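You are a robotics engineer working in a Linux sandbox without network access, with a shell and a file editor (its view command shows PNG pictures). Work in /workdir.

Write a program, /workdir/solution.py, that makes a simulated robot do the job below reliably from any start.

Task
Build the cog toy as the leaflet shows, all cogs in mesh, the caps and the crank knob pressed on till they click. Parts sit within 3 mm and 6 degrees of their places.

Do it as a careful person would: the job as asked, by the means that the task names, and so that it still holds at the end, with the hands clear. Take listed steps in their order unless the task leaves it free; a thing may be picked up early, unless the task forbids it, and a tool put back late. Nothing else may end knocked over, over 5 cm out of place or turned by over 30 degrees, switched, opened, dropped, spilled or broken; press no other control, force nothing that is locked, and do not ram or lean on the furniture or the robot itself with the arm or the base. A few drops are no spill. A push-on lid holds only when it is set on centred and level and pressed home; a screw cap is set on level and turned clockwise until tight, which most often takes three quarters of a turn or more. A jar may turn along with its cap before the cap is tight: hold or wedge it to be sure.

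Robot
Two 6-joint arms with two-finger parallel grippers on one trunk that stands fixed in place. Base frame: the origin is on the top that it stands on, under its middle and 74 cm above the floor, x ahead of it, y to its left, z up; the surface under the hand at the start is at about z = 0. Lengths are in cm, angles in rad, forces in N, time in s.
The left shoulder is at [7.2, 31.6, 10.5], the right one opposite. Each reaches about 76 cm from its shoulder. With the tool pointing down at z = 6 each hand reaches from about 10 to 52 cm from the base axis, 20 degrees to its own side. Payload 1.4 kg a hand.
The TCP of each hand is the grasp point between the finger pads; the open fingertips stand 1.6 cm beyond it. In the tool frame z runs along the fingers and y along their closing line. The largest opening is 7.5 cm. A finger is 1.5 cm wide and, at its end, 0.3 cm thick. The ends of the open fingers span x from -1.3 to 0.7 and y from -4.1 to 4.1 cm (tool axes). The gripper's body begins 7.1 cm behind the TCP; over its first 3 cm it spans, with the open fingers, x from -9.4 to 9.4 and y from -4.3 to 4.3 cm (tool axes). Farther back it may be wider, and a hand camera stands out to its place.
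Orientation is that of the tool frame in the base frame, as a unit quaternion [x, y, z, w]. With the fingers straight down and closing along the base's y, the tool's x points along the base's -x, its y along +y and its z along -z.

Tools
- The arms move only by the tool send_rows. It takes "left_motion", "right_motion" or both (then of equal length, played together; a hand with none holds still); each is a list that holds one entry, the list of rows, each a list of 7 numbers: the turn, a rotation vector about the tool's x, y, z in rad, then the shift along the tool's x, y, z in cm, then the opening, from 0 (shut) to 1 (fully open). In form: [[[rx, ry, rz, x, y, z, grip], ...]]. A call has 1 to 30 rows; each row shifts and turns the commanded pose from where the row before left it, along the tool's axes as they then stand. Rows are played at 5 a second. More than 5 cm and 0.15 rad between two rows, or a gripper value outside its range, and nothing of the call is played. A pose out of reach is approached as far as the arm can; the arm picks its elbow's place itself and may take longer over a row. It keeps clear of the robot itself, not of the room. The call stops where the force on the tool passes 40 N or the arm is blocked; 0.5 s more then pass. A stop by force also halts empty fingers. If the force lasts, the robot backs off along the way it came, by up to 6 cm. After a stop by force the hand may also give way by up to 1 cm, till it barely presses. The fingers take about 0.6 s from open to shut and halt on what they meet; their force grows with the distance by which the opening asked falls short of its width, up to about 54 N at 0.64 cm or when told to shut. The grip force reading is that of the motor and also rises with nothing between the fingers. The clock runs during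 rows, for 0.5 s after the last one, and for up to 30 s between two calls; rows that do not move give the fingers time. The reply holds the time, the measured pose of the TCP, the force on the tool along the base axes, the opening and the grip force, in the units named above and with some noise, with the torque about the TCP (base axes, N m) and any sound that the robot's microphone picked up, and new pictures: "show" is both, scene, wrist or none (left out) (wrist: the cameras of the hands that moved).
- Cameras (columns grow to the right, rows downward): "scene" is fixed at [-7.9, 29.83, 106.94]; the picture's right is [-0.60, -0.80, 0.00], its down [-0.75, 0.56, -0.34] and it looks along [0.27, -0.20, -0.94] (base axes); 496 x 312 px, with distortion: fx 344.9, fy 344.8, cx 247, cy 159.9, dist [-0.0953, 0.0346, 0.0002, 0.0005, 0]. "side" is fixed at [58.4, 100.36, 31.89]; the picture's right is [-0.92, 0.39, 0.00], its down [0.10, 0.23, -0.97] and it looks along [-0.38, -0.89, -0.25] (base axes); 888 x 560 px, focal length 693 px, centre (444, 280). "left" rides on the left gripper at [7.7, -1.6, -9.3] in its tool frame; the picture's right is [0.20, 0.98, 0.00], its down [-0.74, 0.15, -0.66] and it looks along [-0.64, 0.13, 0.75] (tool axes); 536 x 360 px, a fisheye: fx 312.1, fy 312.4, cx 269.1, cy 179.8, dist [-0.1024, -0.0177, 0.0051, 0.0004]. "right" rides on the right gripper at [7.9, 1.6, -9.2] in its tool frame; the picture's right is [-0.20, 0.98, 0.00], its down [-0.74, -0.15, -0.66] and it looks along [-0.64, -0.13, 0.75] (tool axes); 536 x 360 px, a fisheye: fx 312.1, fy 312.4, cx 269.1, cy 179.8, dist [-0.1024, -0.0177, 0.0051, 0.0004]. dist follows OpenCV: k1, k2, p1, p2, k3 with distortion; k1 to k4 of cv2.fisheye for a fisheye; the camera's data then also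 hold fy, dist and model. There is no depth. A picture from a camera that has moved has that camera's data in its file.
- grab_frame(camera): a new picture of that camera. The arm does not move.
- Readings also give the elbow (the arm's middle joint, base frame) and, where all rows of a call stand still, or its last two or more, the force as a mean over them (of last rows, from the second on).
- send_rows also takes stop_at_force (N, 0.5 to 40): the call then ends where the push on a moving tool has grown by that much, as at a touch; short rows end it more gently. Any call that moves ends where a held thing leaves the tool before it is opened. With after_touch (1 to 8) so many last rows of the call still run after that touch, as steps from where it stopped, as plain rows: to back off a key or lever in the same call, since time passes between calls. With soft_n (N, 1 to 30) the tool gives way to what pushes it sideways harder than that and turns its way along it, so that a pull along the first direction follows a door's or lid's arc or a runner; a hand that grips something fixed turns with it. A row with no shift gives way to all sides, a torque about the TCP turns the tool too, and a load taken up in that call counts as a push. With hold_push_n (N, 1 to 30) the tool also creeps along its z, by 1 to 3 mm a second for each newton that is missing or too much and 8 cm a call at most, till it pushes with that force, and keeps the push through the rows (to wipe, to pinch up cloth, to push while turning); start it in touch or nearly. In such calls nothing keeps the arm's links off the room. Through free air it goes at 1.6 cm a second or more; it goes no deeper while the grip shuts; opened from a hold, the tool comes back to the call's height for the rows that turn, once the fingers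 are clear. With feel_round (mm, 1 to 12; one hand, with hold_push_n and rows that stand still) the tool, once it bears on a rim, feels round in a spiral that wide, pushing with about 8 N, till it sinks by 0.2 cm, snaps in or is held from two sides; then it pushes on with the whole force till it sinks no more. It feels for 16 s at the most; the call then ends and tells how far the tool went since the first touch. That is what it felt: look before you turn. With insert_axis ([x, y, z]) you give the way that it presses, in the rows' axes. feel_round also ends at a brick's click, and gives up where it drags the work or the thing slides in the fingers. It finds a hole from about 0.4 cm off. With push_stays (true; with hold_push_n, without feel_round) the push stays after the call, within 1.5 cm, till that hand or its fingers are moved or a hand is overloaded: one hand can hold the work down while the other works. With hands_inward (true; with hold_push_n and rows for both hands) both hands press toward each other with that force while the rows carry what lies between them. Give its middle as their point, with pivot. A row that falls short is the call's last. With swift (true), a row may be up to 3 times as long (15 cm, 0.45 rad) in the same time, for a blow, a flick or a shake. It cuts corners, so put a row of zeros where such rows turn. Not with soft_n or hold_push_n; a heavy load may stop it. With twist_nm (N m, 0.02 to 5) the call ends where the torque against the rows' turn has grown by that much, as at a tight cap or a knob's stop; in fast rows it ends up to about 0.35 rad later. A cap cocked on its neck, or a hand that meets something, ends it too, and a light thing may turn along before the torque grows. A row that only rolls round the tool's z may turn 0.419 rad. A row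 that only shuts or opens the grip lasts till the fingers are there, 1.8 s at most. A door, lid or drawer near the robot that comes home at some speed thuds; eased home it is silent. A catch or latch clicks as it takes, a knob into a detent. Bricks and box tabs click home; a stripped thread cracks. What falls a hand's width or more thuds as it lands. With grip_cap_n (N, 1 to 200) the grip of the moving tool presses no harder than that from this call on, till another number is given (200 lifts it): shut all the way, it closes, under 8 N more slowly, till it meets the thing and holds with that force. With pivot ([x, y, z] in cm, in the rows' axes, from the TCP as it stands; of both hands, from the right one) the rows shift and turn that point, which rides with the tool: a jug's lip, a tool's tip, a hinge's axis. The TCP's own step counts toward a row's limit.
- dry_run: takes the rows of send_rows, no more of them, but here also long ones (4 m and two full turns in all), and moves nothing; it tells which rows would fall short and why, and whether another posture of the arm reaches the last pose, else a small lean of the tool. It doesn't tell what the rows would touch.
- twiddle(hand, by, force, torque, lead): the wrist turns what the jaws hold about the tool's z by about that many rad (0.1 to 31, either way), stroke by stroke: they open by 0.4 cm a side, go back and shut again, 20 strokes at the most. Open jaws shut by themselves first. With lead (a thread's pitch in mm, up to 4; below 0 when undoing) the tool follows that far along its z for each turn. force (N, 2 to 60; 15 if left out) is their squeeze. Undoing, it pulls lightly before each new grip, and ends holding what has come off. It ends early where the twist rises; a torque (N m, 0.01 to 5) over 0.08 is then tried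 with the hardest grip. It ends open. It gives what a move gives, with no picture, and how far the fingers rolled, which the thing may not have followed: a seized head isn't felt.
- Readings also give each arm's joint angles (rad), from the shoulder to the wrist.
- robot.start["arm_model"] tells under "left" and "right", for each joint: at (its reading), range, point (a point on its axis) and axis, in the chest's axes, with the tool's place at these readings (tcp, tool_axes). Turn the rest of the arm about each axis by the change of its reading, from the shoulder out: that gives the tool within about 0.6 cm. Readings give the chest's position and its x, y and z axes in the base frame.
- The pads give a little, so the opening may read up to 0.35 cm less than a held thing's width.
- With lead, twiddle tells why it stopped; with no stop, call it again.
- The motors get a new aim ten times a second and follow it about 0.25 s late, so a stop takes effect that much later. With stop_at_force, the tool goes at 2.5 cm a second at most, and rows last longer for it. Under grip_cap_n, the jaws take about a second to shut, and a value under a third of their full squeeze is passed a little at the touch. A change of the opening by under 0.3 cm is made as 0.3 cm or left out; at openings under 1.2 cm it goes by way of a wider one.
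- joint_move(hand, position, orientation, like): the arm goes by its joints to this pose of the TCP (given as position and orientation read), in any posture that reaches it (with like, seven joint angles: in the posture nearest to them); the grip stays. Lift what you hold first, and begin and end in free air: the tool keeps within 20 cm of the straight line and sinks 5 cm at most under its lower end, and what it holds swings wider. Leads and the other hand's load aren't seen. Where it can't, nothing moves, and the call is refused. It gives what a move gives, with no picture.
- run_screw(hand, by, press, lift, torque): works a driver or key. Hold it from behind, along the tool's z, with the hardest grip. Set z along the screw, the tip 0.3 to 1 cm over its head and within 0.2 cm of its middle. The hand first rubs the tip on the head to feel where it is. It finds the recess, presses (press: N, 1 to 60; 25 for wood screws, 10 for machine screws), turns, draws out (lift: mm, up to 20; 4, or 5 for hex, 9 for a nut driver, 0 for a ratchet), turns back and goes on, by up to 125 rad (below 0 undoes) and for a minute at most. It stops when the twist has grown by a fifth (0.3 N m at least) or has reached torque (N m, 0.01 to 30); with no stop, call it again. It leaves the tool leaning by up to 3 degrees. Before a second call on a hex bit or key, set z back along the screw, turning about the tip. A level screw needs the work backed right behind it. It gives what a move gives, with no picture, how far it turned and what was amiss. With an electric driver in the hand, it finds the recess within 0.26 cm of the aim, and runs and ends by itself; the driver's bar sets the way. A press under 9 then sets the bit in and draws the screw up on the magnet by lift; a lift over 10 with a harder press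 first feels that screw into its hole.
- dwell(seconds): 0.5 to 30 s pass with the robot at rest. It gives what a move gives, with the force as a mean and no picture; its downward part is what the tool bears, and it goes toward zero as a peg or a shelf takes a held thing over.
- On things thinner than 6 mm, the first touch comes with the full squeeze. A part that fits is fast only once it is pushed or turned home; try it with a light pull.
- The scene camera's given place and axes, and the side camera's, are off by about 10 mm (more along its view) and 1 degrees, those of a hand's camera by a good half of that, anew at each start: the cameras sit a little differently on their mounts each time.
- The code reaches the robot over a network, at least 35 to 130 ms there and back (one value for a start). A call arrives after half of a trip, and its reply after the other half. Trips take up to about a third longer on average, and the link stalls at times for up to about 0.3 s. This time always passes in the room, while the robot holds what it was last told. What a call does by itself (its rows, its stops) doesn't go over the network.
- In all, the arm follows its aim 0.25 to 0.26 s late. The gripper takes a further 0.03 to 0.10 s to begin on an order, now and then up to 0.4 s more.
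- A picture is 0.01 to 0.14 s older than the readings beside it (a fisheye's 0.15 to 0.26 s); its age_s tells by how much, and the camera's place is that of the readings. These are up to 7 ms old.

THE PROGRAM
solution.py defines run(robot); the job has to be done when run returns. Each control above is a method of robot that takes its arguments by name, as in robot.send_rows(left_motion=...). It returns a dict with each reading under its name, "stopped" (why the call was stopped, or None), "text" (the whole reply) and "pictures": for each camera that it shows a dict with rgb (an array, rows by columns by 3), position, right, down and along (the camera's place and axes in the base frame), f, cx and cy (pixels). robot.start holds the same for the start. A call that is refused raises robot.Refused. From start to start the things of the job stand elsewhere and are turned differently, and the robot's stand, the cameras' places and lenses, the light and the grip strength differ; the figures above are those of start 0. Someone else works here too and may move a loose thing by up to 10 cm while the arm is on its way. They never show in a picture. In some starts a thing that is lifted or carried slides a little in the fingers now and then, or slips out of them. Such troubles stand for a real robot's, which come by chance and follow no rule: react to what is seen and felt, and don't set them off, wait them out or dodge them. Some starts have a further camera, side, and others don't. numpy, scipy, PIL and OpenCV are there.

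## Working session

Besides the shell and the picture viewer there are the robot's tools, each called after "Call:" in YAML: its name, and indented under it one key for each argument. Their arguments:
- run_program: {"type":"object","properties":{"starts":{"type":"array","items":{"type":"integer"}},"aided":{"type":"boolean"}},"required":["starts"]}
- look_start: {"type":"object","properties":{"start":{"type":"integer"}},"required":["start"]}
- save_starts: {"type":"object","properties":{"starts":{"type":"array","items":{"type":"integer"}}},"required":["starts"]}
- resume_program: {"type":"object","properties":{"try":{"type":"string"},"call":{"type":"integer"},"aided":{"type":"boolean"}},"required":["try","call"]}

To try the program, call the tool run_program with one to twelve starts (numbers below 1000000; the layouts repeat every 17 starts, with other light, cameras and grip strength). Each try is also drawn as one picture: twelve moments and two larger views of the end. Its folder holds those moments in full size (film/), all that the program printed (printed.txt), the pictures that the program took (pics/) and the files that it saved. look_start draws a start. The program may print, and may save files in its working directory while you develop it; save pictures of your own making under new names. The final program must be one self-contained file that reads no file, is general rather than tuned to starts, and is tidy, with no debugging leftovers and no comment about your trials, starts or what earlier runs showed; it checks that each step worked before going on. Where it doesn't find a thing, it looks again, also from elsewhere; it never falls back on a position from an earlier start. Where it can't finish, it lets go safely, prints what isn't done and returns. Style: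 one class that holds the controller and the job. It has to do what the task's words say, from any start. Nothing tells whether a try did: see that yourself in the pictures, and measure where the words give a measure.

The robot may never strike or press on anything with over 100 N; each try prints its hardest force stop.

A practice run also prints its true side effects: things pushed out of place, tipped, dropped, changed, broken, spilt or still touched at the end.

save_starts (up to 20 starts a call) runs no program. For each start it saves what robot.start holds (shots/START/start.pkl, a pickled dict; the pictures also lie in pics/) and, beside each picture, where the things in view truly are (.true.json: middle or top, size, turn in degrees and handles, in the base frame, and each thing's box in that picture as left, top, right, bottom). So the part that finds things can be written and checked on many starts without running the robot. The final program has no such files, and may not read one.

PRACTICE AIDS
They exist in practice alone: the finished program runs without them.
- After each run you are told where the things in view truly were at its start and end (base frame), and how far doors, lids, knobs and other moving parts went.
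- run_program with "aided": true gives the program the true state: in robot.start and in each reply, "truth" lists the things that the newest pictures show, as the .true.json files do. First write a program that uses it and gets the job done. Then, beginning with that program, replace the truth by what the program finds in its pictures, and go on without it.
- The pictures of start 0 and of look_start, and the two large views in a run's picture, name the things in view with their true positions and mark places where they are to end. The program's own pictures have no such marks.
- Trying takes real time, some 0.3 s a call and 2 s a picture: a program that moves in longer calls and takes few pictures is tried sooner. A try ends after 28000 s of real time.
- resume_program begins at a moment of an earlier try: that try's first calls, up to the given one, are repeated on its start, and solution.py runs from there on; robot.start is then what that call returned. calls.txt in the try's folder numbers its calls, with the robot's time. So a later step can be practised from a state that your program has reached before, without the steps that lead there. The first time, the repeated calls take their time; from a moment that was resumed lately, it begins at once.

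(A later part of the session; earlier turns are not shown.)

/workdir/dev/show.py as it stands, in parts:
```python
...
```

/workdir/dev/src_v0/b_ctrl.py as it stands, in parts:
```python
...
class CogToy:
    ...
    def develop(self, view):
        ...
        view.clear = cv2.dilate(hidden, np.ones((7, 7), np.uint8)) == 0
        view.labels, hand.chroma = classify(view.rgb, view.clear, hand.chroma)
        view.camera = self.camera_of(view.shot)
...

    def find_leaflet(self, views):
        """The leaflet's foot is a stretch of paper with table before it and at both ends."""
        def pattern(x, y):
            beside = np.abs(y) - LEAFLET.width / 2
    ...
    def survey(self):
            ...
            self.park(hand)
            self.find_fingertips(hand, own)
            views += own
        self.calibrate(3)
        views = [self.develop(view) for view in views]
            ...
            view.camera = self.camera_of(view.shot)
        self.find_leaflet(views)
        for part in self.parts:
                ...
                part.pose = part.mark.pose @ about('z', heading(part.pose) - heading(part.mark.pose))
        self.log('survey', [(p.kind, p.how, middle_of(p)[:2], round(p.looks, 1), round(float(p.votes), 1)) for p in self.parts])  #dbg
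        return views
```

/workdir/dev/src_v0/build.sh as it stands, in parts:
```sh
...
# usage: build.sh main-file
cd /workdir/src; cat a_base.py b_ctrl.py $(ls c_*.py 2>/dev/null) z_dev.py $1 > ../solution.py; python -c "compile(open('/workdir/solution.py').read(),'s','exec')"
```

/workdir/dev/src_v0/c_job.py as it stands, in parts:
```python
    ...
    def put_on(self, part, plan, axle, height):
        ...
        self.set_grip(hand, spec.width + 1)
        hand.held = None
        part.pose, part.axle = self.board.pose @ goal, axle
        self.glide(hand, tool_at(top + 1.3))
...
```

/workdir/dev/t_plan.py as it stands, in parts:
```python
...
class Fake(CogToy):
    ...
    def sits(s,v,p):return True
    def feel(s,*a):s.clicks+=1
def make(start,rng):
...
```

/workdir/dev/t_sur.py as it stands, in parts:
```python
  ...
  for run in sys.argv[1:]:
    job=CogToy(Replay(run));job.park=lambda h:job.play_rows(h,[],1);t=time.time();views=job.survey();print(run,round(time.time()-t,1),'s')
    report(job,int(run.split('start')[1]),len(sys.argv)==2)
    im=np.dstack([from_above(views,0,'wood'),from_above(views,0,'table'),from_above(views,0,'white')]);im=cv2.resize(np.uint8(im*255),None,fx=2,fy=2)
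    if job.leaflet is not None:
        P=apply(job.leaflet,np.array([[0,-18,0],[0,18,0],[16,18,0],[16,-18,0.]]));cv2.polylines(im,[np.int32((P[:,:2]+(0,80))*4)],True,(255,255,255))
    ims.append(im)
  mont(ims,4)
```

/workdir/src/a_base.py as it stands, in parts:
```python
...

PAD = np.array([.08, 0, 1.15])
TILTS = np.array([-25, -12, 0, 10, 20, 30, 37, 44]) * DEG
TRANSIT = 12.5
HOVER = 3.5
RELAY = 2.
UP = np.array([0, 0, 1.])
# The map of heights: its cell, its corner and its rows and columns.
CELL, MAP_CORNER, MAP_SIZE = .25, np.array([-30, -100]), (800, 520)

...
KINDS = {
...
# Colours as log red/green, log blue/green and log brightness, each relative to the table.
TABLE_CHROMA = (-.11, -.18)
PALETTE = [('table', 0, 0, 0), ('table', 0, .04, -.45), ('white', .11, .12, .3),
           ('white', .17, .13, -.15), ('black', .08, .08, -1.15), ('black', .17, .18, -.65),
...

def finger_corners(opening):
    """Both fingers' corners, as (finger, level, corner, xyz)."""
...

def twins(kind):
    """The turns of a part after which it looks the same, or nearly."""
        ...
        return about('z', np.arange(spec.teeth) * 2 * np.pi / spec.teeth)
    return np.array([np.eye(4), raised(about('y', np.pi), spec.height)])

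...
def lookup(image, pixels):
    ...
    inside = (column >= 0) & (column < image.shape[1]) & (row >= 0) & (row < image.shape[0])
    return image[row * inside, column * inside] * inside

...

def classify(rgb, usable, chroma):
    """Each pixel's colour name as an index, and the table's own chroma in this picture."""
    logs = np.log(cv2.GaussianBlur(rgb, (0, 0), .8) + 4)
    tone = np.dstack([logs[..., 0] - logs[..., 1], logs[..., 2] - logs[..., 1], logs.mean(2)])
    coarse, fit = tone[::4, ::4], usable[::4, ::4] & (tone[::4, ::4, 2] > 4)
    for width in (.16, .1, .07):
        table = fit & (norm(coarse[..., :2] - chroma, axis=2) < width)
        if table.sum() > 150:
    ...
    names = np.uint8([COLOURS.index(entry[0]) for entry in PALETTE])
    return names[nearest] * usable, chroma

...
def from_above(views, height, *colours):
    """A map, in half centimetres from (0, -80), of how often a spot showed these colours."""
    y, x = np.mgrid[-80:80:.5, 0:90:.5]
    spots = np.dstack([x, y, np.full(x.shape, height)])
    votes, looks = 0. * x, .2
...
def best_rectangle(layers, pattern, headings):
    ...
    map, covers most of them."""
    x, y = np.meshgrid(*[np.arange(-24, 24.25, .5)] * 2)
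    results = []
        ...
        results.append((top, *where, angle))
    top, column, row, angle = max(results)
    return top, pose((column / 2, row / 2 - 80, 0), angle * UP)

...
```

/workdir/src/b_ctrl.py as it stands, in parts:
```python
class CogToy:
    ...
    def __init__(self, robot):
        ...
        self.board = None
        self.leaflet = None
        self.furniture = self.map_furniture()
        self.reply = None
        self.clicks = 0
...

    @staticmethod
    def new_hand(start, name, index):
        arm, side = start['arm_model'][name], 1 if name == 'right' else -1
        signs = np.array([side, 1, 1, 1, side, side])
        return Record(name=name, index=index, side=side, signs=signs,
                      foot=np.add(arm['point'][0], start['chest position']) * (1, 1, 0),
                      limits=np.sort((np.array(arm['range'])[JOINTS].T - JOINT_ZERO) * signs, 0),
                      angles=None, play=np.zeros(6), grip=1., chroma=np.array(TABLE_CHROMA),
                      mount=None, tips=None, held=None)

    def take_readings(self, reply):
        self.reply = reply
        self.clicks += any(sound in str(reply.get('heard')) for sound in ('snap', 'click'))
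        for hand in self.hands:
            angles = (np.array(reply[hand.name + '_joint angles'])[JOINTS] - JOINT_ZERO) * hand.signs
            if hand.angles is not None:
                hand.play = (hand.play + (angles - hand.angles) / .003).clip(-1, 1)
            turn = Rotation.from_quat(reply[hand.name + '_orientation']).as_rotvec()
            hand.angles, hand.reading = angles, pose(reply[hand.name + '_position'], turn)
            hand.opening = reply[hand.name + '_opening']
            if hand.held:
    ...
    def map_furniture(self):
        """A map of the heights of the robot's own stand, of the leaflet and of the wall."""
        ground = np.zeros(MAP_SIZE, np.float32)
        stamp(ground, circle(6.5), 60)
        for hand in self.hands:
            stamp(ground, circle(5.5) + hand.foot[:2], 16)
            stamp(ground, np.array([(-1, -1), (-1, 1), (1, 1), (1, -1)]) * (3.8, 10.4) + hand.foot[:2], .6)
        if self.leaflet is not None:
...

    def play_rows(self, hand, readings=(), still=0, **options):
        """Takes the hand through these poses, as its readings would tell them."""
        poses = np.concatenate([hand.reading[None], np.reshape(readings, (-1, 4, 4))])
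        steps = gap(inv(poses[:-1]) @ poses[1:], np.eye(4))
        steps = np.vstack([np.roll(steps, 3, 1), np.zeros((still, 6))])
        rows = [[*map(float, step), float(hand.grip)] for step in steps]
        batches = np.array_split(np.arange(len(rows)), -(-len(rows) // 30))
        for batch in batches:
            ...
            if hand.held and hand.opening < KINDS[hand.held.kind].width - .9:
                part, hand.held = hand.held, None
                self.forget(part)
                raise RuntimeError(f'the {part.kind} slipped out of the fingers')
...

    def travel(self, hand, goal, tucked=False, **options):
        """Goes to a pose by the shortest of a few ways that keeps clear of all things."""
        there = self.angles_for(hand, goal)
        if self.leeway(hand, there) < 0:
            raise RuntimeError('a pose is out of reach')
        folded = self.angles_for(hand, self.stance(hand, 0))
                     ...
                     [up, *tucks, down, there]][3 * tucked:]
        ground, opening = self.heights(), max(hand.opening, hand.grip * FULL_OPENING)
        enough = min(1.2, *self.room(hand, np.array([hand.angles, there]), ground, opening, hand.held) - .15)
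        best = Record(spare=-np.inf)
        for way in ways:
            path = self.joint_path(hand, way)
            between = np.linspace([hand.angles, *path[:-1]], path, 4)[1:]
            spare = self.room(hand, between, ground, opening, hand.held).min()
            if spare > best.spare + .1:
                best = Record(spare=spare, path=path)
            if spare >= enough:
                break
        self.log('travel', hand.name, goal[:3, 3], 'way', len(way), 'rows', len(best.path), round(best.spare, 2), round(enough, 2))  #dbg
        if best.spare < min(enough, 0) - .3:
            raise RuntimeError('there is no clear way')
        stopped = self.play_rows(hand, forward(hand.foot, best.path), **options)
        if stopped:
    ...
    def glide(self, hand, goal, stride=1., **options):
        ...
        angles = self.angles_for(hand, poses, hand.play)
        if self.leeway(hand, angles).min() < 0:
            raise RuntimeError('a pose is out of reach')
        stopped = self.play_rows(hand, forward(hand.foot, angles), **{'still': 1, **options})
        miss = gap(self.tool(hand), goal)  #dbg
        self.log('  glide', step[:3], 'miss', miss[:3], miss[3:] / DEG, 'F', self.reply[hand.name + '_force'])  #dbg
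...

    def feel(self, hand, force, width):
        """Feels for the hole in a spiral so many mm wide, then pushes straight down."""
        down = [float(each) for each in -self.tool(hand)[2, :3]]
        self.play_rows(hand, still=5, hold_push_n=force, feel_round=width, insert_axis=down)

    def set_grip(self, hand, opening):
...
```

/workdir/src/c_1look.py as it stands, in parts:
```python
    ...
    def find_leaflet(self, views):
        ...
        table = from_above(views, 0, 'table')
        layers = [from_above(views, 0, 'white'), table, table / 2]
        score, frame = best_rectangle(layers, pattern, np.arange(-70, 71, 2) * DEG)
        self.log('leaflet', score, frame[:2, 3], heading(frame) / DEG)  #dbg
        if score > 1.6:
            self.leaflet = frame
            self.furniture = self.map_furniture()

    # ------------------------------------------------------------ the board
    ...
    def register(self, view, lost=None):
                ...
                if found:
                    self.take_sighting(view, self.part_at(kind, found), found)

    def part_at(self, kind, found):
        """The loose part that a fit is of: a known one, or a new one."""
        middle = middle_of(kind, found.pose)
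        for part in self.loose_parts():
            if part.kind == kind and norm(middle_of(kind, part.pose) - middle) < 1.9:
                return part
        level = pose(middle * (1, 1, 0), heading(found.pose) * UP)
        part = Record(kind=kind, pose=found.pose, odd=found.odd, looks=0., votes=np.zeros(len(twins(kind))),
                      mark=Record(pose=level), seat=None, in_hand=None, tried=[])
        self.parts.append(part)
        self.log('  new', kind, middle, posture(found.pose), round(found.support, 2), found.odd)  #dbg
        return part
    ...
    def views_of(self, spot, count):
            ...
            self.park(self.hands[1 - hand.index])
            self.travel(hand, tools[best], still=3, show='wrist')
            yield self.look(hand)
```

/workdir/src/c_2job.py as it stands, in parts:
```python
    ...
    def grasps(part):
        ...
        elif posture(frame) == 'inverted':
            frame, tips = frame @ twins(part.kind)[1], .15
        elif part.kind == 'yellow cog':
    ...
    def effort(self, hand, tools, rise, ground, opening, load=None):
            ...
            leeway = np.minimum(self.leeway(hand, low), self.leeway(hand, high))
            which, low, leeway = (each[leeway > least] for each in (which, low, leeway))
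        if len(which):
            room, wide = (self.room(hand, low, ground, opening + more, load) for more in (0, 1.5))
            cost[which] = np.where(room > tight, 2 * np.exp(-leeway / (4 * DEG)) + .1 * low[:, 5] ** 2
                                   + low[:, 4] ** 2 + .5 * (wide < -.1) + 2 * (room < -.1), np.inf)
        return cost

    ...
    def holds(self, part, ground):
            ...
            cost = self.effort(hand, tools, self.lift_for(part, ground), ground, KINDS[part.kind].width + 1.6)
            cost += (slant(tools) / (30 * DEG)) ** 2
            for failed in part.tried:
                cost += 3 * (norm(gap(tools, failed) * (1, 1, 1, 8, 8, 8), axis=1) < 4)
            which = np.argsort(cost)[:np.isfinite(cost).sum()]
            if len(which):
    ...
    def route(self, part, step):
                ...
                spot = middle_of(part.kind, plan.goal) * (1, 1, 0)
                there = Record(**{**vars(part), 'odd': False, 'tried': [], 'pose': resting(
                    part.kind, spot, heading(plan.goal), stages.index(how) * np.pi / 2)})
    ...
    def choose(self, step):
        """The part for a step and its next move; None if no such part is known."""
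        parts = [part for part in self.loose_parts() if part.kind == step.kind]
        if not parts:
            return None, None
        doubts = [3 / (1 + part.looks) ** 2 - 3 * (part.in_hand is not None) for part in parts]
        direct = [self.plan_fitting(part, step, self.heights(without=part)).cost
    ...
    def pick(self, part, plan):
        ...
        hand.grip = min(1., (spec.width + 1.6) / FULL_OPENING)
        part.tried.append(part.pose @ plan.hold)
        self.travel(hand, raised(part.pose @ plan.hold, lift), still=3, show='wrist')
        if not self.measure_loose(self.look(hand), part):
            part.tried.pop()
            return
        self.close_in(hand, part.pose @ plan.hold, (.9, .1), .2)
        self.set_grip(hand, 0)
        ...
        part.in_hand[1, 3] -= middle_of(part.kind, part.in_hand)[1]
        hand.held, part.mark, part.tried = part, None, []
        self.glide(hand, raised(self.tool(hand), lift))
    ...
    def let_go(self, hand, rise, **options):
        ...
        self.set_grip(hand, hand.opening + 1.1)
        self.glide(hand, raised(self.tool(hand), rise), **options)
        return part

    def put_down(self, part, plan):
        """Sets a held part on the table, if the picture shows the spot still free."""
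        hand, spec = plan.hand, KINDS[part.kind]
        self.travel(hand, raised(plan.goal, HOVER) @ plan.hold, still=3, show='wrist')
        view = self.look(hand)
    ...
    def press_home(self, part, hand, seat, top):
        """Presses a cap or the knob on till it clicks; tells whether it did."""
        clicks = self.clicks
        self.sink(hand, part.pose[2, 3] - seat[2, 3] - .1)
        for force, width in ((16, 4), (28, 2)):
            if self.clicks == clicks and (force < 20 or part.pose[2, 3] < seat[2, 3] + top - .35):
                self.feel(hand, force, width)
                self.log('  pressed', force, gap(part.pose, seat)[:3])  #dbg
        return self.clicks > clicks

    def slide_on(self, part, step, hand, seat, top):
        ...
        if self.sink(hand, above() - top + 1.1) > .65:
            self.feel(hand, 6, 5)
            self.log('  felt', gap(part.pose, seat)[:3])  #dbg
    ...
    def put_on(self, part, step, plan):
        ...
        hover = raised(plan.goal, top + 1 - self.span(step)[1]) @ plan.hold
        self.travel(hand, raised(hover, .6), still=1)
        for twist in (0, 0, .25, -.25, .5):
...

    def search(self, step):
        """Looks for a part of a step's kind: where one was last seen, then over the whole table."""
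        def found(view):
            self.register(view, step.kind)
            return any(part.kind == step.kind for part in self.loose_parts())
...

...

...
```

```bash
cd /workdir/src; cp -r . ../dev/src_v1; python - <<'E'
def sub(f,pairs):
    s=open(f).read()
    for a,b in pairs:
        assert s.count(a)==1,(f,s.count(a),a)
        s=s.replace(a,b)
    open(f,'w').write(s)
sub('a_base.py',[
("""
PAD = np.array([.08, 0, 1.15])""","""# Roughly what the robot keeps apart: balls on the hand, in the tool frame, and on its body,
# in the frame of the base, of the first joint or of the second. Each has its radius last.
HAND_BALLS = np.array([(-1.3, 0, -1.8, 3.3), (-2.7, 0, -7.3, 6.1), (-6.7, 0, -9.3, 5.3),
                       (7.6, 0, -9.5, 2.4), (1.8, 0, -17.3, 6.8), (-7.6, 0, -19.9, 6.2)])
BODY_BALLS = [np.array([(-1.3, 0, 2.6, 5.7), (-13.8, 0, 1.4, 10.7), (-1.4, 0, 13.6, 1.8),
                        (-9.9, 0, 30.9, 5)]),
              np.array([(.4, 0, -8.3, 5.1), (4.6, 0, -1.4, 2.6)]),
              np.array([(.8, 0, 4.9, 3.4), (0, 0, 14.8, 2.9)])]

PAD = np.array([.08, 0, 1.15])"""),
("TABLE_CHROMA = (-.11, -.18)\n",""),
("""def finger_corners(opening):""","""def body_room(foot, angles):
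    \"\"\"About how much nearer the robot would let the hand come to its body.\"\"\"
    frames = joint_frames(foot, angles)
    hand = apply(frames[-1], HAND_BALLS[:, :3])[..., None, :]
    return np.min([(norm(hand - apply(frame, balls[:, :3])[..., None, :, :], axis=-1)
                    - HAND_BALLS[:, 3:] - balls[:, 3]).min((-1, -2))
                   for frame, balls in zip([np.eye(4), *frames], BODY_BALLS)], 0)


def finger_corners(opening):"""),
("""def twins(kind):""","""def flipped(kind):
    return raised(about('x', np.pi), KINDS[kind].height)


def twins(kind):"""),
("""    return np.array([np.eye(4), raised(about('y', np.pi), spec.height)])""","""    return np.array([np.eye(4), flipped(kind)])"""),
('''def classify(rgb, usable, chroma):
    """Each pixel's colour name as an index, and the table's own chroma in this picture."""
    logs = np.log(cv2.GaussianBlur(rgb, (0, 0), .8) + 4)
    tone = np.dstack([logs[..., 0] - logs[..., 1], logs[..., 2] - logs[..., 1], logs.mean(2)])
    coarse, fit = tone[::4, ::4], usable[::4, ::4] & (tone[::4, ::4, 2] > 4)
    for width in (.16, .1, .07):
''','''def tones(rgb):
    logs = np.log(cv2.GaussianBlur(rgb, (0, 0), .8) + 4)
    return np.dstack([logs[..., 0] - logs[..., 1], logs[..., 2] - logs[..., 1], logs.mean(2)])


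def table_chroma(views):
    """The commonest chroma of the ground right before the robot."""
    spots = np.dstack([*np.mgrid[8:45, -30:31], np.zeros((37, 61))])
    seen = np.vstack([lookup(tones(view.rgb), pixels_of(view, spots)).reshape(-1, 3) for view in views])
    seen = seen[seen[:, 2] > 4.3, :2]
    chroma = np.median(seen, 0)
    for width in (.16, .1, .07):
        chroma = np.median(seen[norm(seen - chroma, axis=1) < width], 0)
    return chroma


def classify(rgb, usable, chroma):
    """Each pixel's colour name as an index, given about the table's chroma."""
    tone = tones(rgb)
    coarse, fit = tone[::4, ::4], usable[::4, ::4] & (tone[::4, ::4, 2] > 4)
    for width in (.06, .07):
'''),
("    return names[nearest] * usable, chroma","    return names[nearest] * usable"),
("    return image[row * inside, column * inside] * inside","    return (image[row * inside, column * inside].T * inside.T).T"),
('''    """A map, in half centimetres from (0, -80), of how often a spot showed these colours."""
    y, x = np.mgrid[-80:80:.5, 0:90:.5]
''','''    """A map, in cells twice the usual size, of how often a spot showed these colours."""
    x, y = np.indices(np.array(MAP_SIZE) // 2)[::-1] * 2 * CELL + MAP_CORNER[:, None, None]
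'''),
("np.arange(-24, 24.25, .5)","np.arange(-24, 24.1, 2 * CELL)"),
("    top, column, row, angle = max(results)\n    return top, pose((column / 2, row / 2 - 80, 0), angle * UP)","    top, *cell, angle = max(results)\n    return top, pose((*(MAP_CORNER + 2 * CELL * np.array(cell)), 0), angle * UP)"),
("np.array([-30, -100]), (800, 520)","np.array([-20, -90]), (720, 440)"),
])
sub('b_ctrl.py',[
("        self.leaflet = None\n","        self.leaflet = None\n        self.table = None\n"),
("chroma=np.array(TABLE_CHROMA),","chroma=None,"),
('''        """A map of the heights of the robot's own stand, of the leaflet and of the wall."""
        ground = np.zeros(MAP_SIZE, np.float32)
        stamp(ground, circle(6.5), 60)
        for hand in self.hands:
            stamp(ground, circle(5.5) + hand.foot[:2], 16)
''','''        """A map of the heights of the robot's own stand, of the leaflet and of the wall. What
        lies beyond the table counts as a low step."""
        ground = np.zeros(MAP_SIZE, np.float32)
        if self.table is not None:
            stamp(ground, self.table, .6)
            ground = .6 - ground
        stamp(ground, circle(5.5), 6.8)
        stamp(ground, circle(4.2), 11.5)
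        stamp(ground, np.vstack([circle(2.2), circle(2.2) - (18, 0)]), 60)
        for hand in self.hands:
            stamp(ground, circle(4.2) + hand.foot[:2], 14)
'''),
('''    def play_rows(self, hand, readings=(), still=0, **options):
        """Takes the hand through these poses, as its readings would tell them."""
        poses = np.concatenate([hand.reading[None], np.reshape(readings, (-1, 4, 4))])
        steps = gap(inv(poses[:-1]) @ poses[1:], np.eye(4))
        steps = np.vstack([np.roll(steps, 3, 1), np.zeros((still, 6))])
        rows = [[*map(float, step), float(hand.grip)] for step in steps]
''','''    @staticmethod
    def rows(hand, readings, still=0):
        """The rows that take a hand through these poses, as its readings would tell them."""
        poses = np.concatenate([hand.reading[None], np.reshape(readings, (-1, 4, 4))])
        steps = gap(inv(poses[:-1]) @ poses[1:], np.eye(4))
        steps = np.vstack([np.roll(steps, 3, 1), np.zeros((still, 6))])
        return [[*map(float, step), float(hand.grip)] for step in steps]

    def reaches(self, hand, path):
        """Asks the robot whether it would follow these joint angles."""
        rows = self.rows(hand, forward(hand.foot, path[::-(len(path) // 30 + 1)][::-1]))
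        reply = self.robot.dry_run(**{hand.name + '_motion': [rows]})
        if 'short' in reply['text']:  #dbg
            self.log('  dry', len(rows), reply['text'])  #dbg
        return f'{hand.name} hand would fall short' not in reply

    def play_rows(self, hand, readings=(), still=0, **options):
        """Takes the hand through these poses, and tells why it stopped short, if it did."""
        rows = self.rows(hand, readings, still)
'''),
('''    def travel(self, hand, goal, tucked=False, **options):
        """Goes to a pose by the shortest of a few ways that keeps clear of all things."""
        there = self.angles_for(hand, goal)
        if self.leeway(hand, there) < 0:
''','''    def travel(self, hand, goal, tucked=False, below=0., **options):
        """Goes to a pose by the shortest of a few ways that keeps clear of all things, if the
        hand can then go on so far below it."""
        there, lowest = self.angles_for(hand, raised(goal, np.array([0, -below])))
        if self.leeway(hand, there) < 0:
'''),
('''        ground, opening = self.heights(), max(hand.opening, hand.grip * FULL_OPENING)
''','''        ground, opening = self.heights().clip(2), max(hand.opening, hand.grip * FULL_OPENING)
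'''),
('''        best = Record(spare=-np.inf)
        for way in ways:
            path = self.joint_path(hand, way)
            between = np.linspace([hand.angles, *path[:-1]], path, 4)[1:]
            spare = self.room(hand, between, ground, opening, hand.held).min()
            if spare > best.spare + .1:
                best = Record(spare=spare, path=path)
            if spare >= enough:
                break
        self.log('travel', hand.name, goal[:3, 3], 'way', len(way), 'rows', len(best.path), round(best.spare, 2), round(enough, 2))  #dbg
        if best.spare < min(enough, 0) - .3:
            raise RuntimeError('there is no clear way')
''','''        best = Record(spare=min(enough, 0) - .4, path=None)
        for way in ways:
            path = self.joint_path(hand, way)
            between = np.linspace([hand.angles, *path[:-1]], path, 4)[1:]
            spare = self.room(hand, between, ground, opening, hand.held).min()
            if spare > best.spare + .1 and self.reaches(hand, np.vstack([path, lowest])):
                best = Record(spare=spare, path=path)
            if best.spare >= enough:
                break
        self.log('travel', hand.name, goal[:3, 3], 'way', len(way), 'rows', best.path is not None and len(best.path), round(best.spare, 2), round(enough, 2))  #dbg
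        if best.path is None:
            raise RuntimeError('there is no clear way')
'''),
('''        if self.leeway(hand, angles).min() < 0:
            raise RuntimeError('a pose is out of reach')
        stopped = self.play_rows(hand, forward(hand.foot, angles), **{'still': 1, **options})
''','''        if self.leeway(hand, angles).min() < -8 * DEG:
            raise RuntimeError('a pose is out of reach')
        angles = angles.clip(hand.limits[0] + .01, hand.limits[1] - .01)
        stopped = self.play_rows(hand, forward(hand.foot, angles), **{'still': 1, **options})
'''),
('''    def feel(self, hand, force, width):
        """Feels for the hole in a spiral so many mm wide, then pushes straight down."""
        down = [float(each) for each in -self.tool(hand)[2, :3]]
        self.play_rows(hand, still=5, hold_push_n=force, feel_round=width, insert_axis=down)
''','''    def feel(self, hand):
        """Feels for the hole in a spiral, pushing lightly straight down."""
        down = [float(each) for each in -self.tool(hand)[2, :3]]
        self.play_rows(hand, still=5, hold_push_n=6, feel_round=5, insert_axis=down)

    def press(self, hand):
        """Pushes down ever harder till there is a click, and eases off; tells whether there was."""
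        clicks, wound = self.clicks, 0.
        while self.clicks == clicks and wound < 9 and self.reply[hand.name + '_force'][2] < 28:
            goal = raised(self.tool(hand), -1.2 if wound else -2.2)
            self.glide(hand, goal, .4, still=2)
            wound += max(self.tool(hand)[2, 3] - goal[2, 3], .1)
        self.glide(hand, raised(self.tool(hand), max(wound - .35, 0)))
        return self.clicks > clicks
'''),
])
sub('c_1look.py',[
("        view.labels, hand.chroma = classify(view.rgb, view.clear, hand.chroma)","        view.labels = classify(view.rgb, view.clear, hand.chroma)"),
('''    def find_leaflet(self, views):
        """The leaflet's foot is a stretch of paper with table before it and at both ends."""
''','''    def find_furniture(self, views):
        """The table is the rectangle round the largest patch of its colour. The leaflet's foot
        is a stretch of paper with table before it and at both ends."""
'''),
('''        layers = [from_above(views, 0, 'white'), table, table / 2]
''','''        patches = cv2.morphologyEx(np.uint8(table > .6), cv2.MORPH_OPEN, np.ones((5, 5), np.uint8))
        outline = max(cv2.findContours(patches, cv2.RETR_EXTERNAL, cv2.CHAIN_APPROX_SIMPLE)[0],
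                      key=cv2.contourArea)
        self.table = cv2.boxPoints(cv2.minAreaRect(outline)) * 2 * CELL + MAP_CORNER
        self.log('table', self.table.round().tolist())  #dbg
        layers = [from_above(views, 0, 'white'), table, table / 2]
'''),
('''            self.leaflet = frame
            self.furniture = self.map_furniture()
''','''            self.leaflet = frame
        self.furniture = self.map_furniture()
'''),
("            self.find_fingertips(hand, own)\n","            self.find_fingertips(hand, own)\n            hand.chroma = table_chroma(own)\n"),
("self.find_leaflet(views)","self.find_furniture(views)"),
('''                    self.take_sighting(view, self.part_at(kind, found), found)
''','''                    self.take_sighting(view, self.part_at(kind, found), found)

    def drop_doubles(self):
        """Of two loose parts at one place, the less often seen is a mistake."""
        kept = []
        for part in sorted(self.loose_parts(), key=lambda part: -part.looks):
            if any(norm(middle_of(part.kind, part.pose) - middle_of(other.kind, other.pose))
                   < max(1.5, KINDS[other.kind].radius, KINDS[part.kind].radius) for other in kept):
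                self.log('  double', part.kind, part.pose[:3, 3], part.looks)  #dbg
                self.parts = [other for other in self.parts if other is not part]
            else:
                kept.append(part)
'''),
('''        self.log('survey', [(p''','''        self.drop_doubles()
        self.log('survey', [(p'''),
('''            self.travel(hand, tools[best], still=3, show='wrist')
            yield self.look(hand)''','''            try:
                self.travel(hand, tools[best], still=3, show='wrist')
            except RuntimeError:
                continue
            yield self.look(hand)'''),
])
sub('c_2job.py',[
("frame, tips = frame @ twins(part.kind)[1], .15","frame, tips = frame @ flipped(part.kind), .15"),
('''            which, low, leeway = (each[leeway > least] for each in (which, low, leeway))
        if len(which):
            room, wide = (self.room(hand, low, ground, opening + more, load) for more in (0, 1.5))
            cost[which] = np.where(room > tight, 2 * np.exp(-leeway / (4 * DEG)) + .1 * low[:, 5] ** 2
                                   + low[:, 4] ** 2 + .5 * (wide < -.1) + 2 * (room < -.1), np.inf)
''','''            which, low, high, leeway = (each[leeway > least] for each in (which, low, high, leeway))
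        if len(which):
            ends = np.array([low, high])
            room = self.room(hand, ends, ground, opening, load).min(0)
            wide, body = self.room(hand, low, ground, opening + 1.5, load), body_room(hand.foot, ends).min(0)
            cost[which] = np.where((room > tight) & (body > -1.7),
                                   2 * np.exp(-leeway / (4 * DEG)) + .1 * low[:, 5] ** 2 + low[:, 4] ** 2
                                   + .5 * (wide < -.1) + 2 * (room < -.1) + (2.2 - body).clip(0), np.inf)
'''),
('''            cost += (slant(tools) / (30 * DEG)) ** 2
            for failed in part.tried:
                cost += 3 * (norm(gap(tools, failed) * (1, 1, 1, 8, 8, 8), axis=1) < 4)
''','''            cost += (slant(tools) / (30 * DEG)) ** 2
'''),
('''                                   + .5 * (wide < -.1) + 2 * (room < -.1) + (2.2 - body).clip(0), np.inf)
''','''                                   + .5 * (wide < -.1) + 2 * (room < -.1) + (2.2 - body).clip(0), np.inf)
            for failed in hand.tried:
                cost[which] += 4 * np.exp(-norm(gap(tools[which], failed) * (.3, .3, .3, 4, 4, 4), axis=1) ** 2)
'''),
("'odd': False, 'tried': [], ","'odd': False, "),
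('''        part.tried.append(part.pose @ plan.hold)
        self.travel(hand, raised(part.pose @ plan.hold, lift), still=3, show='wrist')
        if not self.measure_loose(self.look(hand), part):
            part.tried.pop()
            return
''','''        self.travel(hand, raised(part.pose @ plan.hold, lift), below=lift, still=3, show='wrist')
        if not self.measure_loose(self.look(hand), part):
            return
'''),
("hand.held, part.mark, part.tried = part, None, []","hand.held, part.mark = part, None"),
('''        self.glide(hand, raised(self.tool(hand), rise), **options)
        return part
''','''        try:
            self.glide(hand, raised(self.tool(hand), rise), **options)
        except RuntimeError:
            self.back_off()
'''),
("        part, hand.held = hand.held, None\n        self.set_grip(hand, hand.opening + 1.1)","        hand.held = None\n        self.set_grip(hand, hand.opening + 1.1)"),
("raised(plan.goal, HOVER) @ plan.hold, still=3","raised(plan.goal, HOVER) @ plan.hold, below=HOVER, still=3"),
('''        clicks = self.clicks
        self.sink(hand, part.pose[2, 3] - seat[2, 3] - .1)
        for force, width in ((16, 4), (28, 2)):
            if self.clicks == clicks and (force < 20 or part.pose[2, 3] < seat[2, 3] + top - .35):
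                self.feel(hand, force, width)
                self.log('  pressed', force, gap(part.pose, seat)[:3])  #dbg
        return self.clicks > clicks
''','''        def on_peg():
            return part.pose[2, 3] < seat[2, 3] + top - .35
        clicks = self.clicks
        self.sink(hand, part.pose[2, 3] - seat[2, 3] + .1)
        if not on_peg():
            self.feel(hand)
            self.log('  felt', gap(part.pose, seat)[:3])  #dbg
        return self.clicks > clicks or on_peg() and self.press(hand)
'''),
("self.feel(hand, 6, 5)","self.feel(hand)"),
("self.travel(hand, raised(hover, .6), still=1)","self.travel(hand, raised(hover, .6), below=top + 1.6 - self.span(step)[1], still=1)"),
('''        for spot in (self.last_seen.pop(step.kind, None), None, self.board.pose[:3, 3]):
            if spot is not None:
                if any(found(view) for view in self.views_of(spot, 3)):
                    return
                continue
            for hand in sorted(self.hands, key=lambda hand: -self.tool(hand)[1, 3] * hand.side):
                self.park(self.hands[1 - hand.index])
                if sum(found(self.develop(view)) for view in self.sweep(hand)):
                    return
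        raise RuntimeError(f'no {step.kind} is in sight')
''','''        known, spot = self.count_loose(step.kind), self.last_seen.pop(step.kind, None)
        if spot is not None and any(found(view) for view in self.views_of(spot, 3)) or known:
            return
        for hand in sorted(self.hands, key=lambda hand: -self.tool(hand)[1, 3] * hand.side):
            self.park(self.hands[1 - hand.index])
            if sum(found(self.develop(view)) for view in self.sweep(hand)):
                return
        if not any(found(view) for view in self.views_of(self.board.pose[:3, 3], 4)):
            raise RuntimeError(f'no {step.kind} is in sight')
'''),
('''            return any(part.kind == step.kind for part in self.loose_parts())
''','''            return self.count_loose(step.kind) > known
'''),
('''    def search(self, step):
        """Looks for a part of a step's kind: where one was last seen, then over the whole table."""
''','''    def count_loose(self, kind):
        return sum(part.kind == kind for part in self.loose_parts())

    def search(self, step):
        """Looks for a part of a step's kind where one was last seen and, if no other is known,
        over the whole table."""
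'''),
('''        part, plan = (held, self.route(held, step)) if held else self.choose(step)
''','''        wanted = sum(later.kind == step.kind for later in STEPS[len(self.fitted_parts()):])
        if not held and self.count_loose(step.kind) < (wanted if step.kind in self.last_seen else 1):
            self.log('== search', step.kind)  #dbg
            self.search(step)
            return
        part, plan = (held, self.route(held, step)) if held else self.choose(step)
'''),
('''        if not part:
            self.search(step)
        elif not held:
            self.pick(part, plan)
        elif not np.isfinite(plan.cost):
            raise RuntimeError(f'there is nowhere to put the {step.kind}')
        elif plan.on_board:
            self.put_on(part, step, plan)
        else:
            self.put_down(part, plan)
''','''        if not np.isfinite(plan.cost):
            raise RuntimeError(f'there is nowhere to put the {step.kind}')
        plan.hand.tried.append((plan.goal if held else part.pose) @ plan.hold)
        if not held:
            self.pick(part, plan)
        elif plan.on_board:
            self.put_on(part, step, plan)
        else:
            self.put_down(part, plan)
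        plan.hand.tried.pop()
'''),
('''        """The part for a step and its next move; None if no such part is known."""
        parts = [part for part in self.loose_parts() if part.kind == step.kind]
        if not parts:
            return None, None
''','''        """The part for a step and its next move."""
        parts = [part for part in self.loose_parts() if part.kind == step.kind]
'''),
('''            done, troubles = len(self.fitted_parts()), []
            for _ in range(30):
''','''            done, began, troubles = len(self.fitted_parts()), self.reply['time'], []
            for hand in self.hands:
                hand.tried = []
            for _ in range(40):
'''),
("or troubles[-4:] == 4 * troubles[-1:] != []:","or self.reply['time'] > began + PATIENCE:"),
])
sub('a_base.py',[("RELAY = 2.\n","RELAY = 2.\nPATIENCE = 400.\n")])
sub('b_ctrl.py',[("mount=None, tips=None, held=None)","mount=None, tips=None, held=None, tried=[])")])
sub('c_1look.py',[(", in_hand=None, tried=[])",", in_hand=None)")])
E
cd ../dev; sed -i 's/    def feel(s,\*a):s.clicks+=1/    def press(s,*a):return True\n    def reaches(s,h,path):return body_room(h.foot,path).min()>-.5/; s/s.reply={hand.name+._force.:0}/s.reply={hand.name+"_force":0,"time":s.rows\/5}/' t_plan.py; (python t_plan.py 0 2 6 9 > /tmp/p1.txt 2>&1 &  python t_plan.py 1 8 14 11 > /tmp/p2.txt 2>&1; wait); cat /tmp/p1.txt /tmp/p2.txt | uniq -c
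```

```text
      1 The cog toy is built.
      1 0 invented ['knob'] leaflet False picks 18 robot s 376 cpu 8
      1 The cog toy is built.
      1 2 invented ['knob'] leaflet False picks 18 robot s 399 cpu 9
      1 The cog toy is built.
      1 6 invented ['knob'] leaflet False picks 22 robot s 445 cpu 13
      1 The cog toy is built.
      1 9 invented ['knob'] leaflet False picks 17 robot s 377 cpu 7
      1 The cog toy is built.
      1 1 invented ['knob'] leaflet False picks 21 robot s 451 cpu 12
      1 The cog toy is built.
      1 8 invented ['knob'] leaflet False picks 18 robot s 412 cpu 8
      1 trouble: there is no clear way
      1 The cog toy is built.
      1 14 invented [] leaflet False picks 18 robot s 368 cpu 9
      1 The cog toy is built.
      1 11 invented ['knob'] leaflet False picks 20 robot s 444 cpu 10
```

```bash
cd /workdir/dev; python - <<'E'
s=open('t_sur.py').read()
s=s.replace("job.park=lambda h:job.play_rows(h,[],1);t=time.time()","t=time.time()\n    if run<'012':job.park=lambda h:job.play_rows(h,[],1)\n    if run<'014':job.reaches=lambda *a:True\n    pass")
s=s.replace("im=cv2.resize(np.uint8(im*255),None,fx=2,fy=2)","im=np.uint8(im*255);cv2.polylines(im,[np.int32((job.table-MAP_CORNER)*2)],True,(255,255,0))")
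s=s.replace("np.int32((P[:,:2]+(0,80))*4)","np.int32((P[:,:2]-MAP_CORNER)*2)").replace("mont(ims,4)","mont(ims,6,sc=1.15)")
open('t_sur.py','w').write(s)
E
python t_sur.py 012_start4 012_start3 012_start9 007_start6 007_start22 007_start24 2>&1 | cut -c1-200; grep "double\|table" /tmp/log.txt
```

```text
012_start4 5.5 s
scale 1.0017 board err [ 0.01 -0.06] 0.5 n 15 of 88 leaf (array([49.5, -1.5]), 0)
 stand [-0.   -0.    0.14] [-0.05 -0.81  0.01]
  [-0.8   0.38 -0.42 -0.68 -3.07  0.11] [ 0.26 -0.47 -1.02] [ 0.02  0.83 -0.07] [ 0.    0.06  0.08  0.43  1.94 -0.05] [-0.11 -0.02 -0.    0.01  0.05 -0.05] [-0.16  0.32 -0.71 -0.65]
  [-0.17 -0.08  0.05 -1.4  -2.06 -0.22] [ 0.3   0.14 -0.28] [0.29 0.03 0.1 ] [ 0.    0.04  0.04  0.19  2.32 -0.14] [-0.15 -0.01  0.    0.01 -0.05 -0.02] [-0.    0.37 -1.01 -0.67]
 chi2 [0.59 1.01 1.98 3.25]
   knob lying [ 43.1 -57.4] None 2.9 0.1 []
 missing [] 16 err 0.07 0.15
012_start3 6.0 s
scale 1.0009 board err [-0.04  0.04] -0.3 n 14 of 80 leaf (array([56., 15.]), 0)
 stand [-0.    0.    0.06] [-0.3  -1.14 -0.  ]
  [-0.72  0.23 -0.08 -2.85 -0.46 -0.73] [ 0.16 -0.02  0.37] [ 0.1   0.06 -0.17] [ 0.    0.05 -0.01  0.18  2.06  0.05] [-0.14 -0.01  0.01 -0.    0.03 -0.03] [ 0.16  0.06 -0.32 -0.28]
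  [-0.14  0.75  0.01 -1.49  1.48 -2.01] [-0.25 -0.32  0.75] [0.09 0.36 0.02] [ 0.    0.05  0.05  0.21  2.08 -0.01] [-0.21  0.01  0.   -0.01  0.04 -0.05] [-0.4   0.42 -0.26 -0.33]
 chi2 [0.55 1.06 1.8  3.04]
   knob lying [47.39 17.4 ] None 6.5 0.9 []
 missing [] 16 err 0.04 0.11
012_start9 5.7 s
scale 0.9973 board err [0.03 0.05] -0.4 n 14 of 89 leaf (array([54., -5.]), 0)
 stand [-0.    0.    0.19] [-0.09 -0.74  0.01]
  [-0.96 -1.1   0.58 -4.14 -0.55 -2.78] [ 0.15 -0.33 -0.84] [-0.27  0.13 -0.57] [ 0.    0.06  0.06 -0.04  1.61  0.03] [-0.06  0.   -0.    0.01 -0.07 -0.08] [-0.38  0.49 -0.51 -0.43]
  [-2.15 -0.55  0.66 -0.96 -1.24 -0.41] [ 0.63  0.7  -0.77] [-0.04  0.54  0.07] [ 0.    0.09  0.07  0.05  1.74 -0.03] [-0.14 -0.    0.02 -0.   -0.01 -0.03] [-0.41  0.6  -0.05 -0.19]
 chi2 [0.61 1.21 2.65 3.95]
   knob lying [ 42.27 -35.02] None 3.8 0.14 []
 missing [] 16 err 0.09 0.3
007_start6 5.4 s
scale 1.0002 board err [0.04 0.02] 0.3 n 15 of 75 leaf (array([57.5, -5. ]), 48)
 stand [ 0.    0.   -0.14] [-0.1  -0.79  0.06]
  [-0.31 -0.04  0.07 -1.13  2.68 -2.33] [-0.04  0.42  0.95] [-0.02  0.46 -0.34] [ 0.    0.04 -0.04 -0.    2.54  0.05] [-0.09 -0.03  0.02  0.02 -0.05 -0.07] [ 0.78 -0.49 -0.21  0.13]
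  [-1.1  -0.27 -0.02  1.09  0.38 -3.8 ] [-0.04  0.28  0.39] [0.22 0.06 0.11] [0.   0.09 0.03 0.4  2.38 0.03] [-0.15 -0.02 -0.    0.02 -0.02 -0.05] [ 0.29 -0.24 -0.27 -0.13]
 chi2 [0.49 0.92 2.39 3.58]
   knob lying [ 70.19 -36.34] None 2.9 0.02 []
 missing [] 16 err 0.04 0.15
007_start22 5.5 s
scale 1.0022 board err [ 0.01 -0.06] -0.2 n 15 of 76 leaf (array([ 54., -11.]), 0)
 stand [0.   0.   0.25] [ 0.07 -0.9  -0.04]
  [1.06 0.53 0.32 0.25 0.96 4.93] [-0.34 -0.19 -0.3 ] [ 0.33 -0.34  0.46] [ 0.    0.05  0.09  0.37  2.25 -0.  ] [-0.17 -0.01  0.01  0.01  0.03 -0.03] [ 0.45 -0.06 -0.3  -0.31]
  [ 1.01  0.27 -0.51 -1.82 -0.68  0.15] [-0.36 -0.12 -0.44] [ 0.4  -0.26 -0.12] [ 0.    0.06  0.1   0.18  2.62 -0.03] [-0.15  0.01 -0.01  0.01 -0.   -0.01] [ 0.41 -0.29 -0.71 -0.21]
 chi2 [0.62 1.02 1.75 3.  ]
   knob lying [ 35.16 -39.49] None 4.8 0.19 []
 missing [] 16 err 0.09 0.16
007_start24 5.4 s
scale 1.0021 board err [0.01 0.04] -0.2 n 14 of 92 leaf (array([52.5, -1. ]), 0)
 stand [ 0. -0. -0.] [ 0.08 -0.74  0.02]
  [ 1.54  0.21  0.12  3.13 -0.51 -1.91] [-0.51 -0.42 -0.15] [ 0.28  0.18 -0.36] [ 0.    0.03  0.11  0.59  2.14 -0.18] [-0.19  0.    0.01  0.03 -0.04  0.01] [ 0.4  -0.09 -0.53 -0.33]
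  [ 2.21 -0.05 -0.06  0.01  2.51  2.08] [-0.06  0.17  0.42] [-0.27  0.2   0.61] [ 0.    0.05  0.03  0.3   2.58 -0.19] [-0.19  0.01 -0.    0.03 -0.02 -0.01] [ 0.38 -0.03 -1.07 -0.47]
 chi2 [0.54 0.91 2.15 3.6 ]
   knob lying [ 40.38 -36.61] None 3.9 0.46 []
 missing [] 16 err 0.09 0.13
22 table [[-9.0, 48.0], [-8.0, -72.0], [76.0, -72.0], [75.0, 48.0]]
22   double short spacer [ 54.01 -42.51   0.  ] 0.78019494
22 table [[-9.0, -43.0], [76.0, -44.0], [77.0, 77.0], [-8.0, 78.0]]
22   double knob [32.04 -5.94  0.91] 0.7136667
22 table [[-10.0, -62.0], [76.0, -64.0], [79.0, 56.0], [-7.0, 58.0]]
24 table [[-33.0, 0.0], [50.0, -87.0], [111.0, -29.0], [28.0, 58.0]]
24 table [[-10.0, 48.0], [-8.0, -73.0], [77.0, -71.0], [75.0, 49.0]]
24 table [[-11.0, 58.0], [-8.0, -63.0], [76.0, -61.0], [74.0, 60.0]]
```

View /workdir/v/a.png

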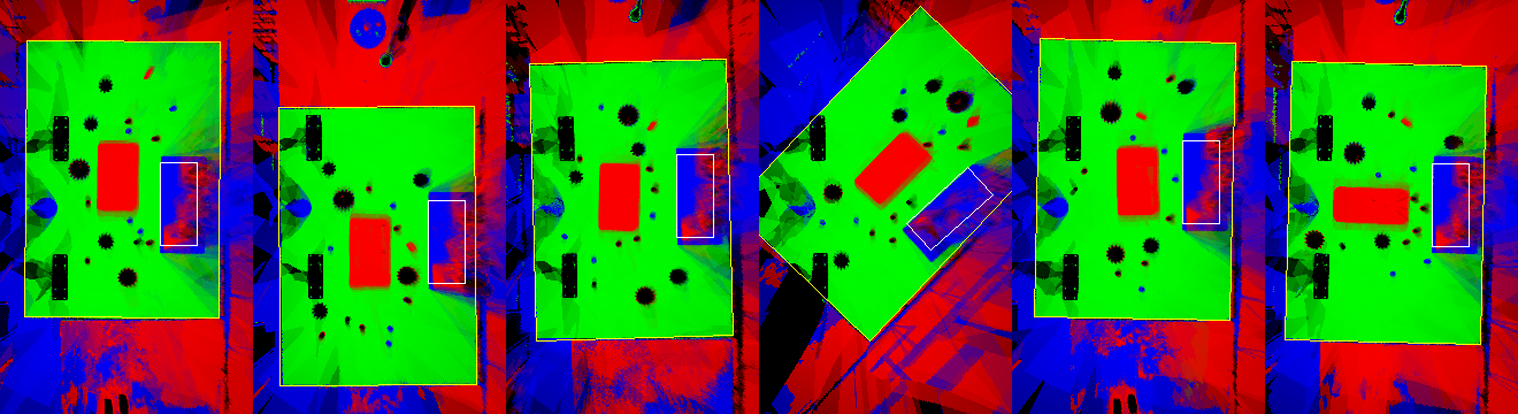

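```bash
cd /workdir/src; ./build.sh m_main.py
```

```text
(no output)
```

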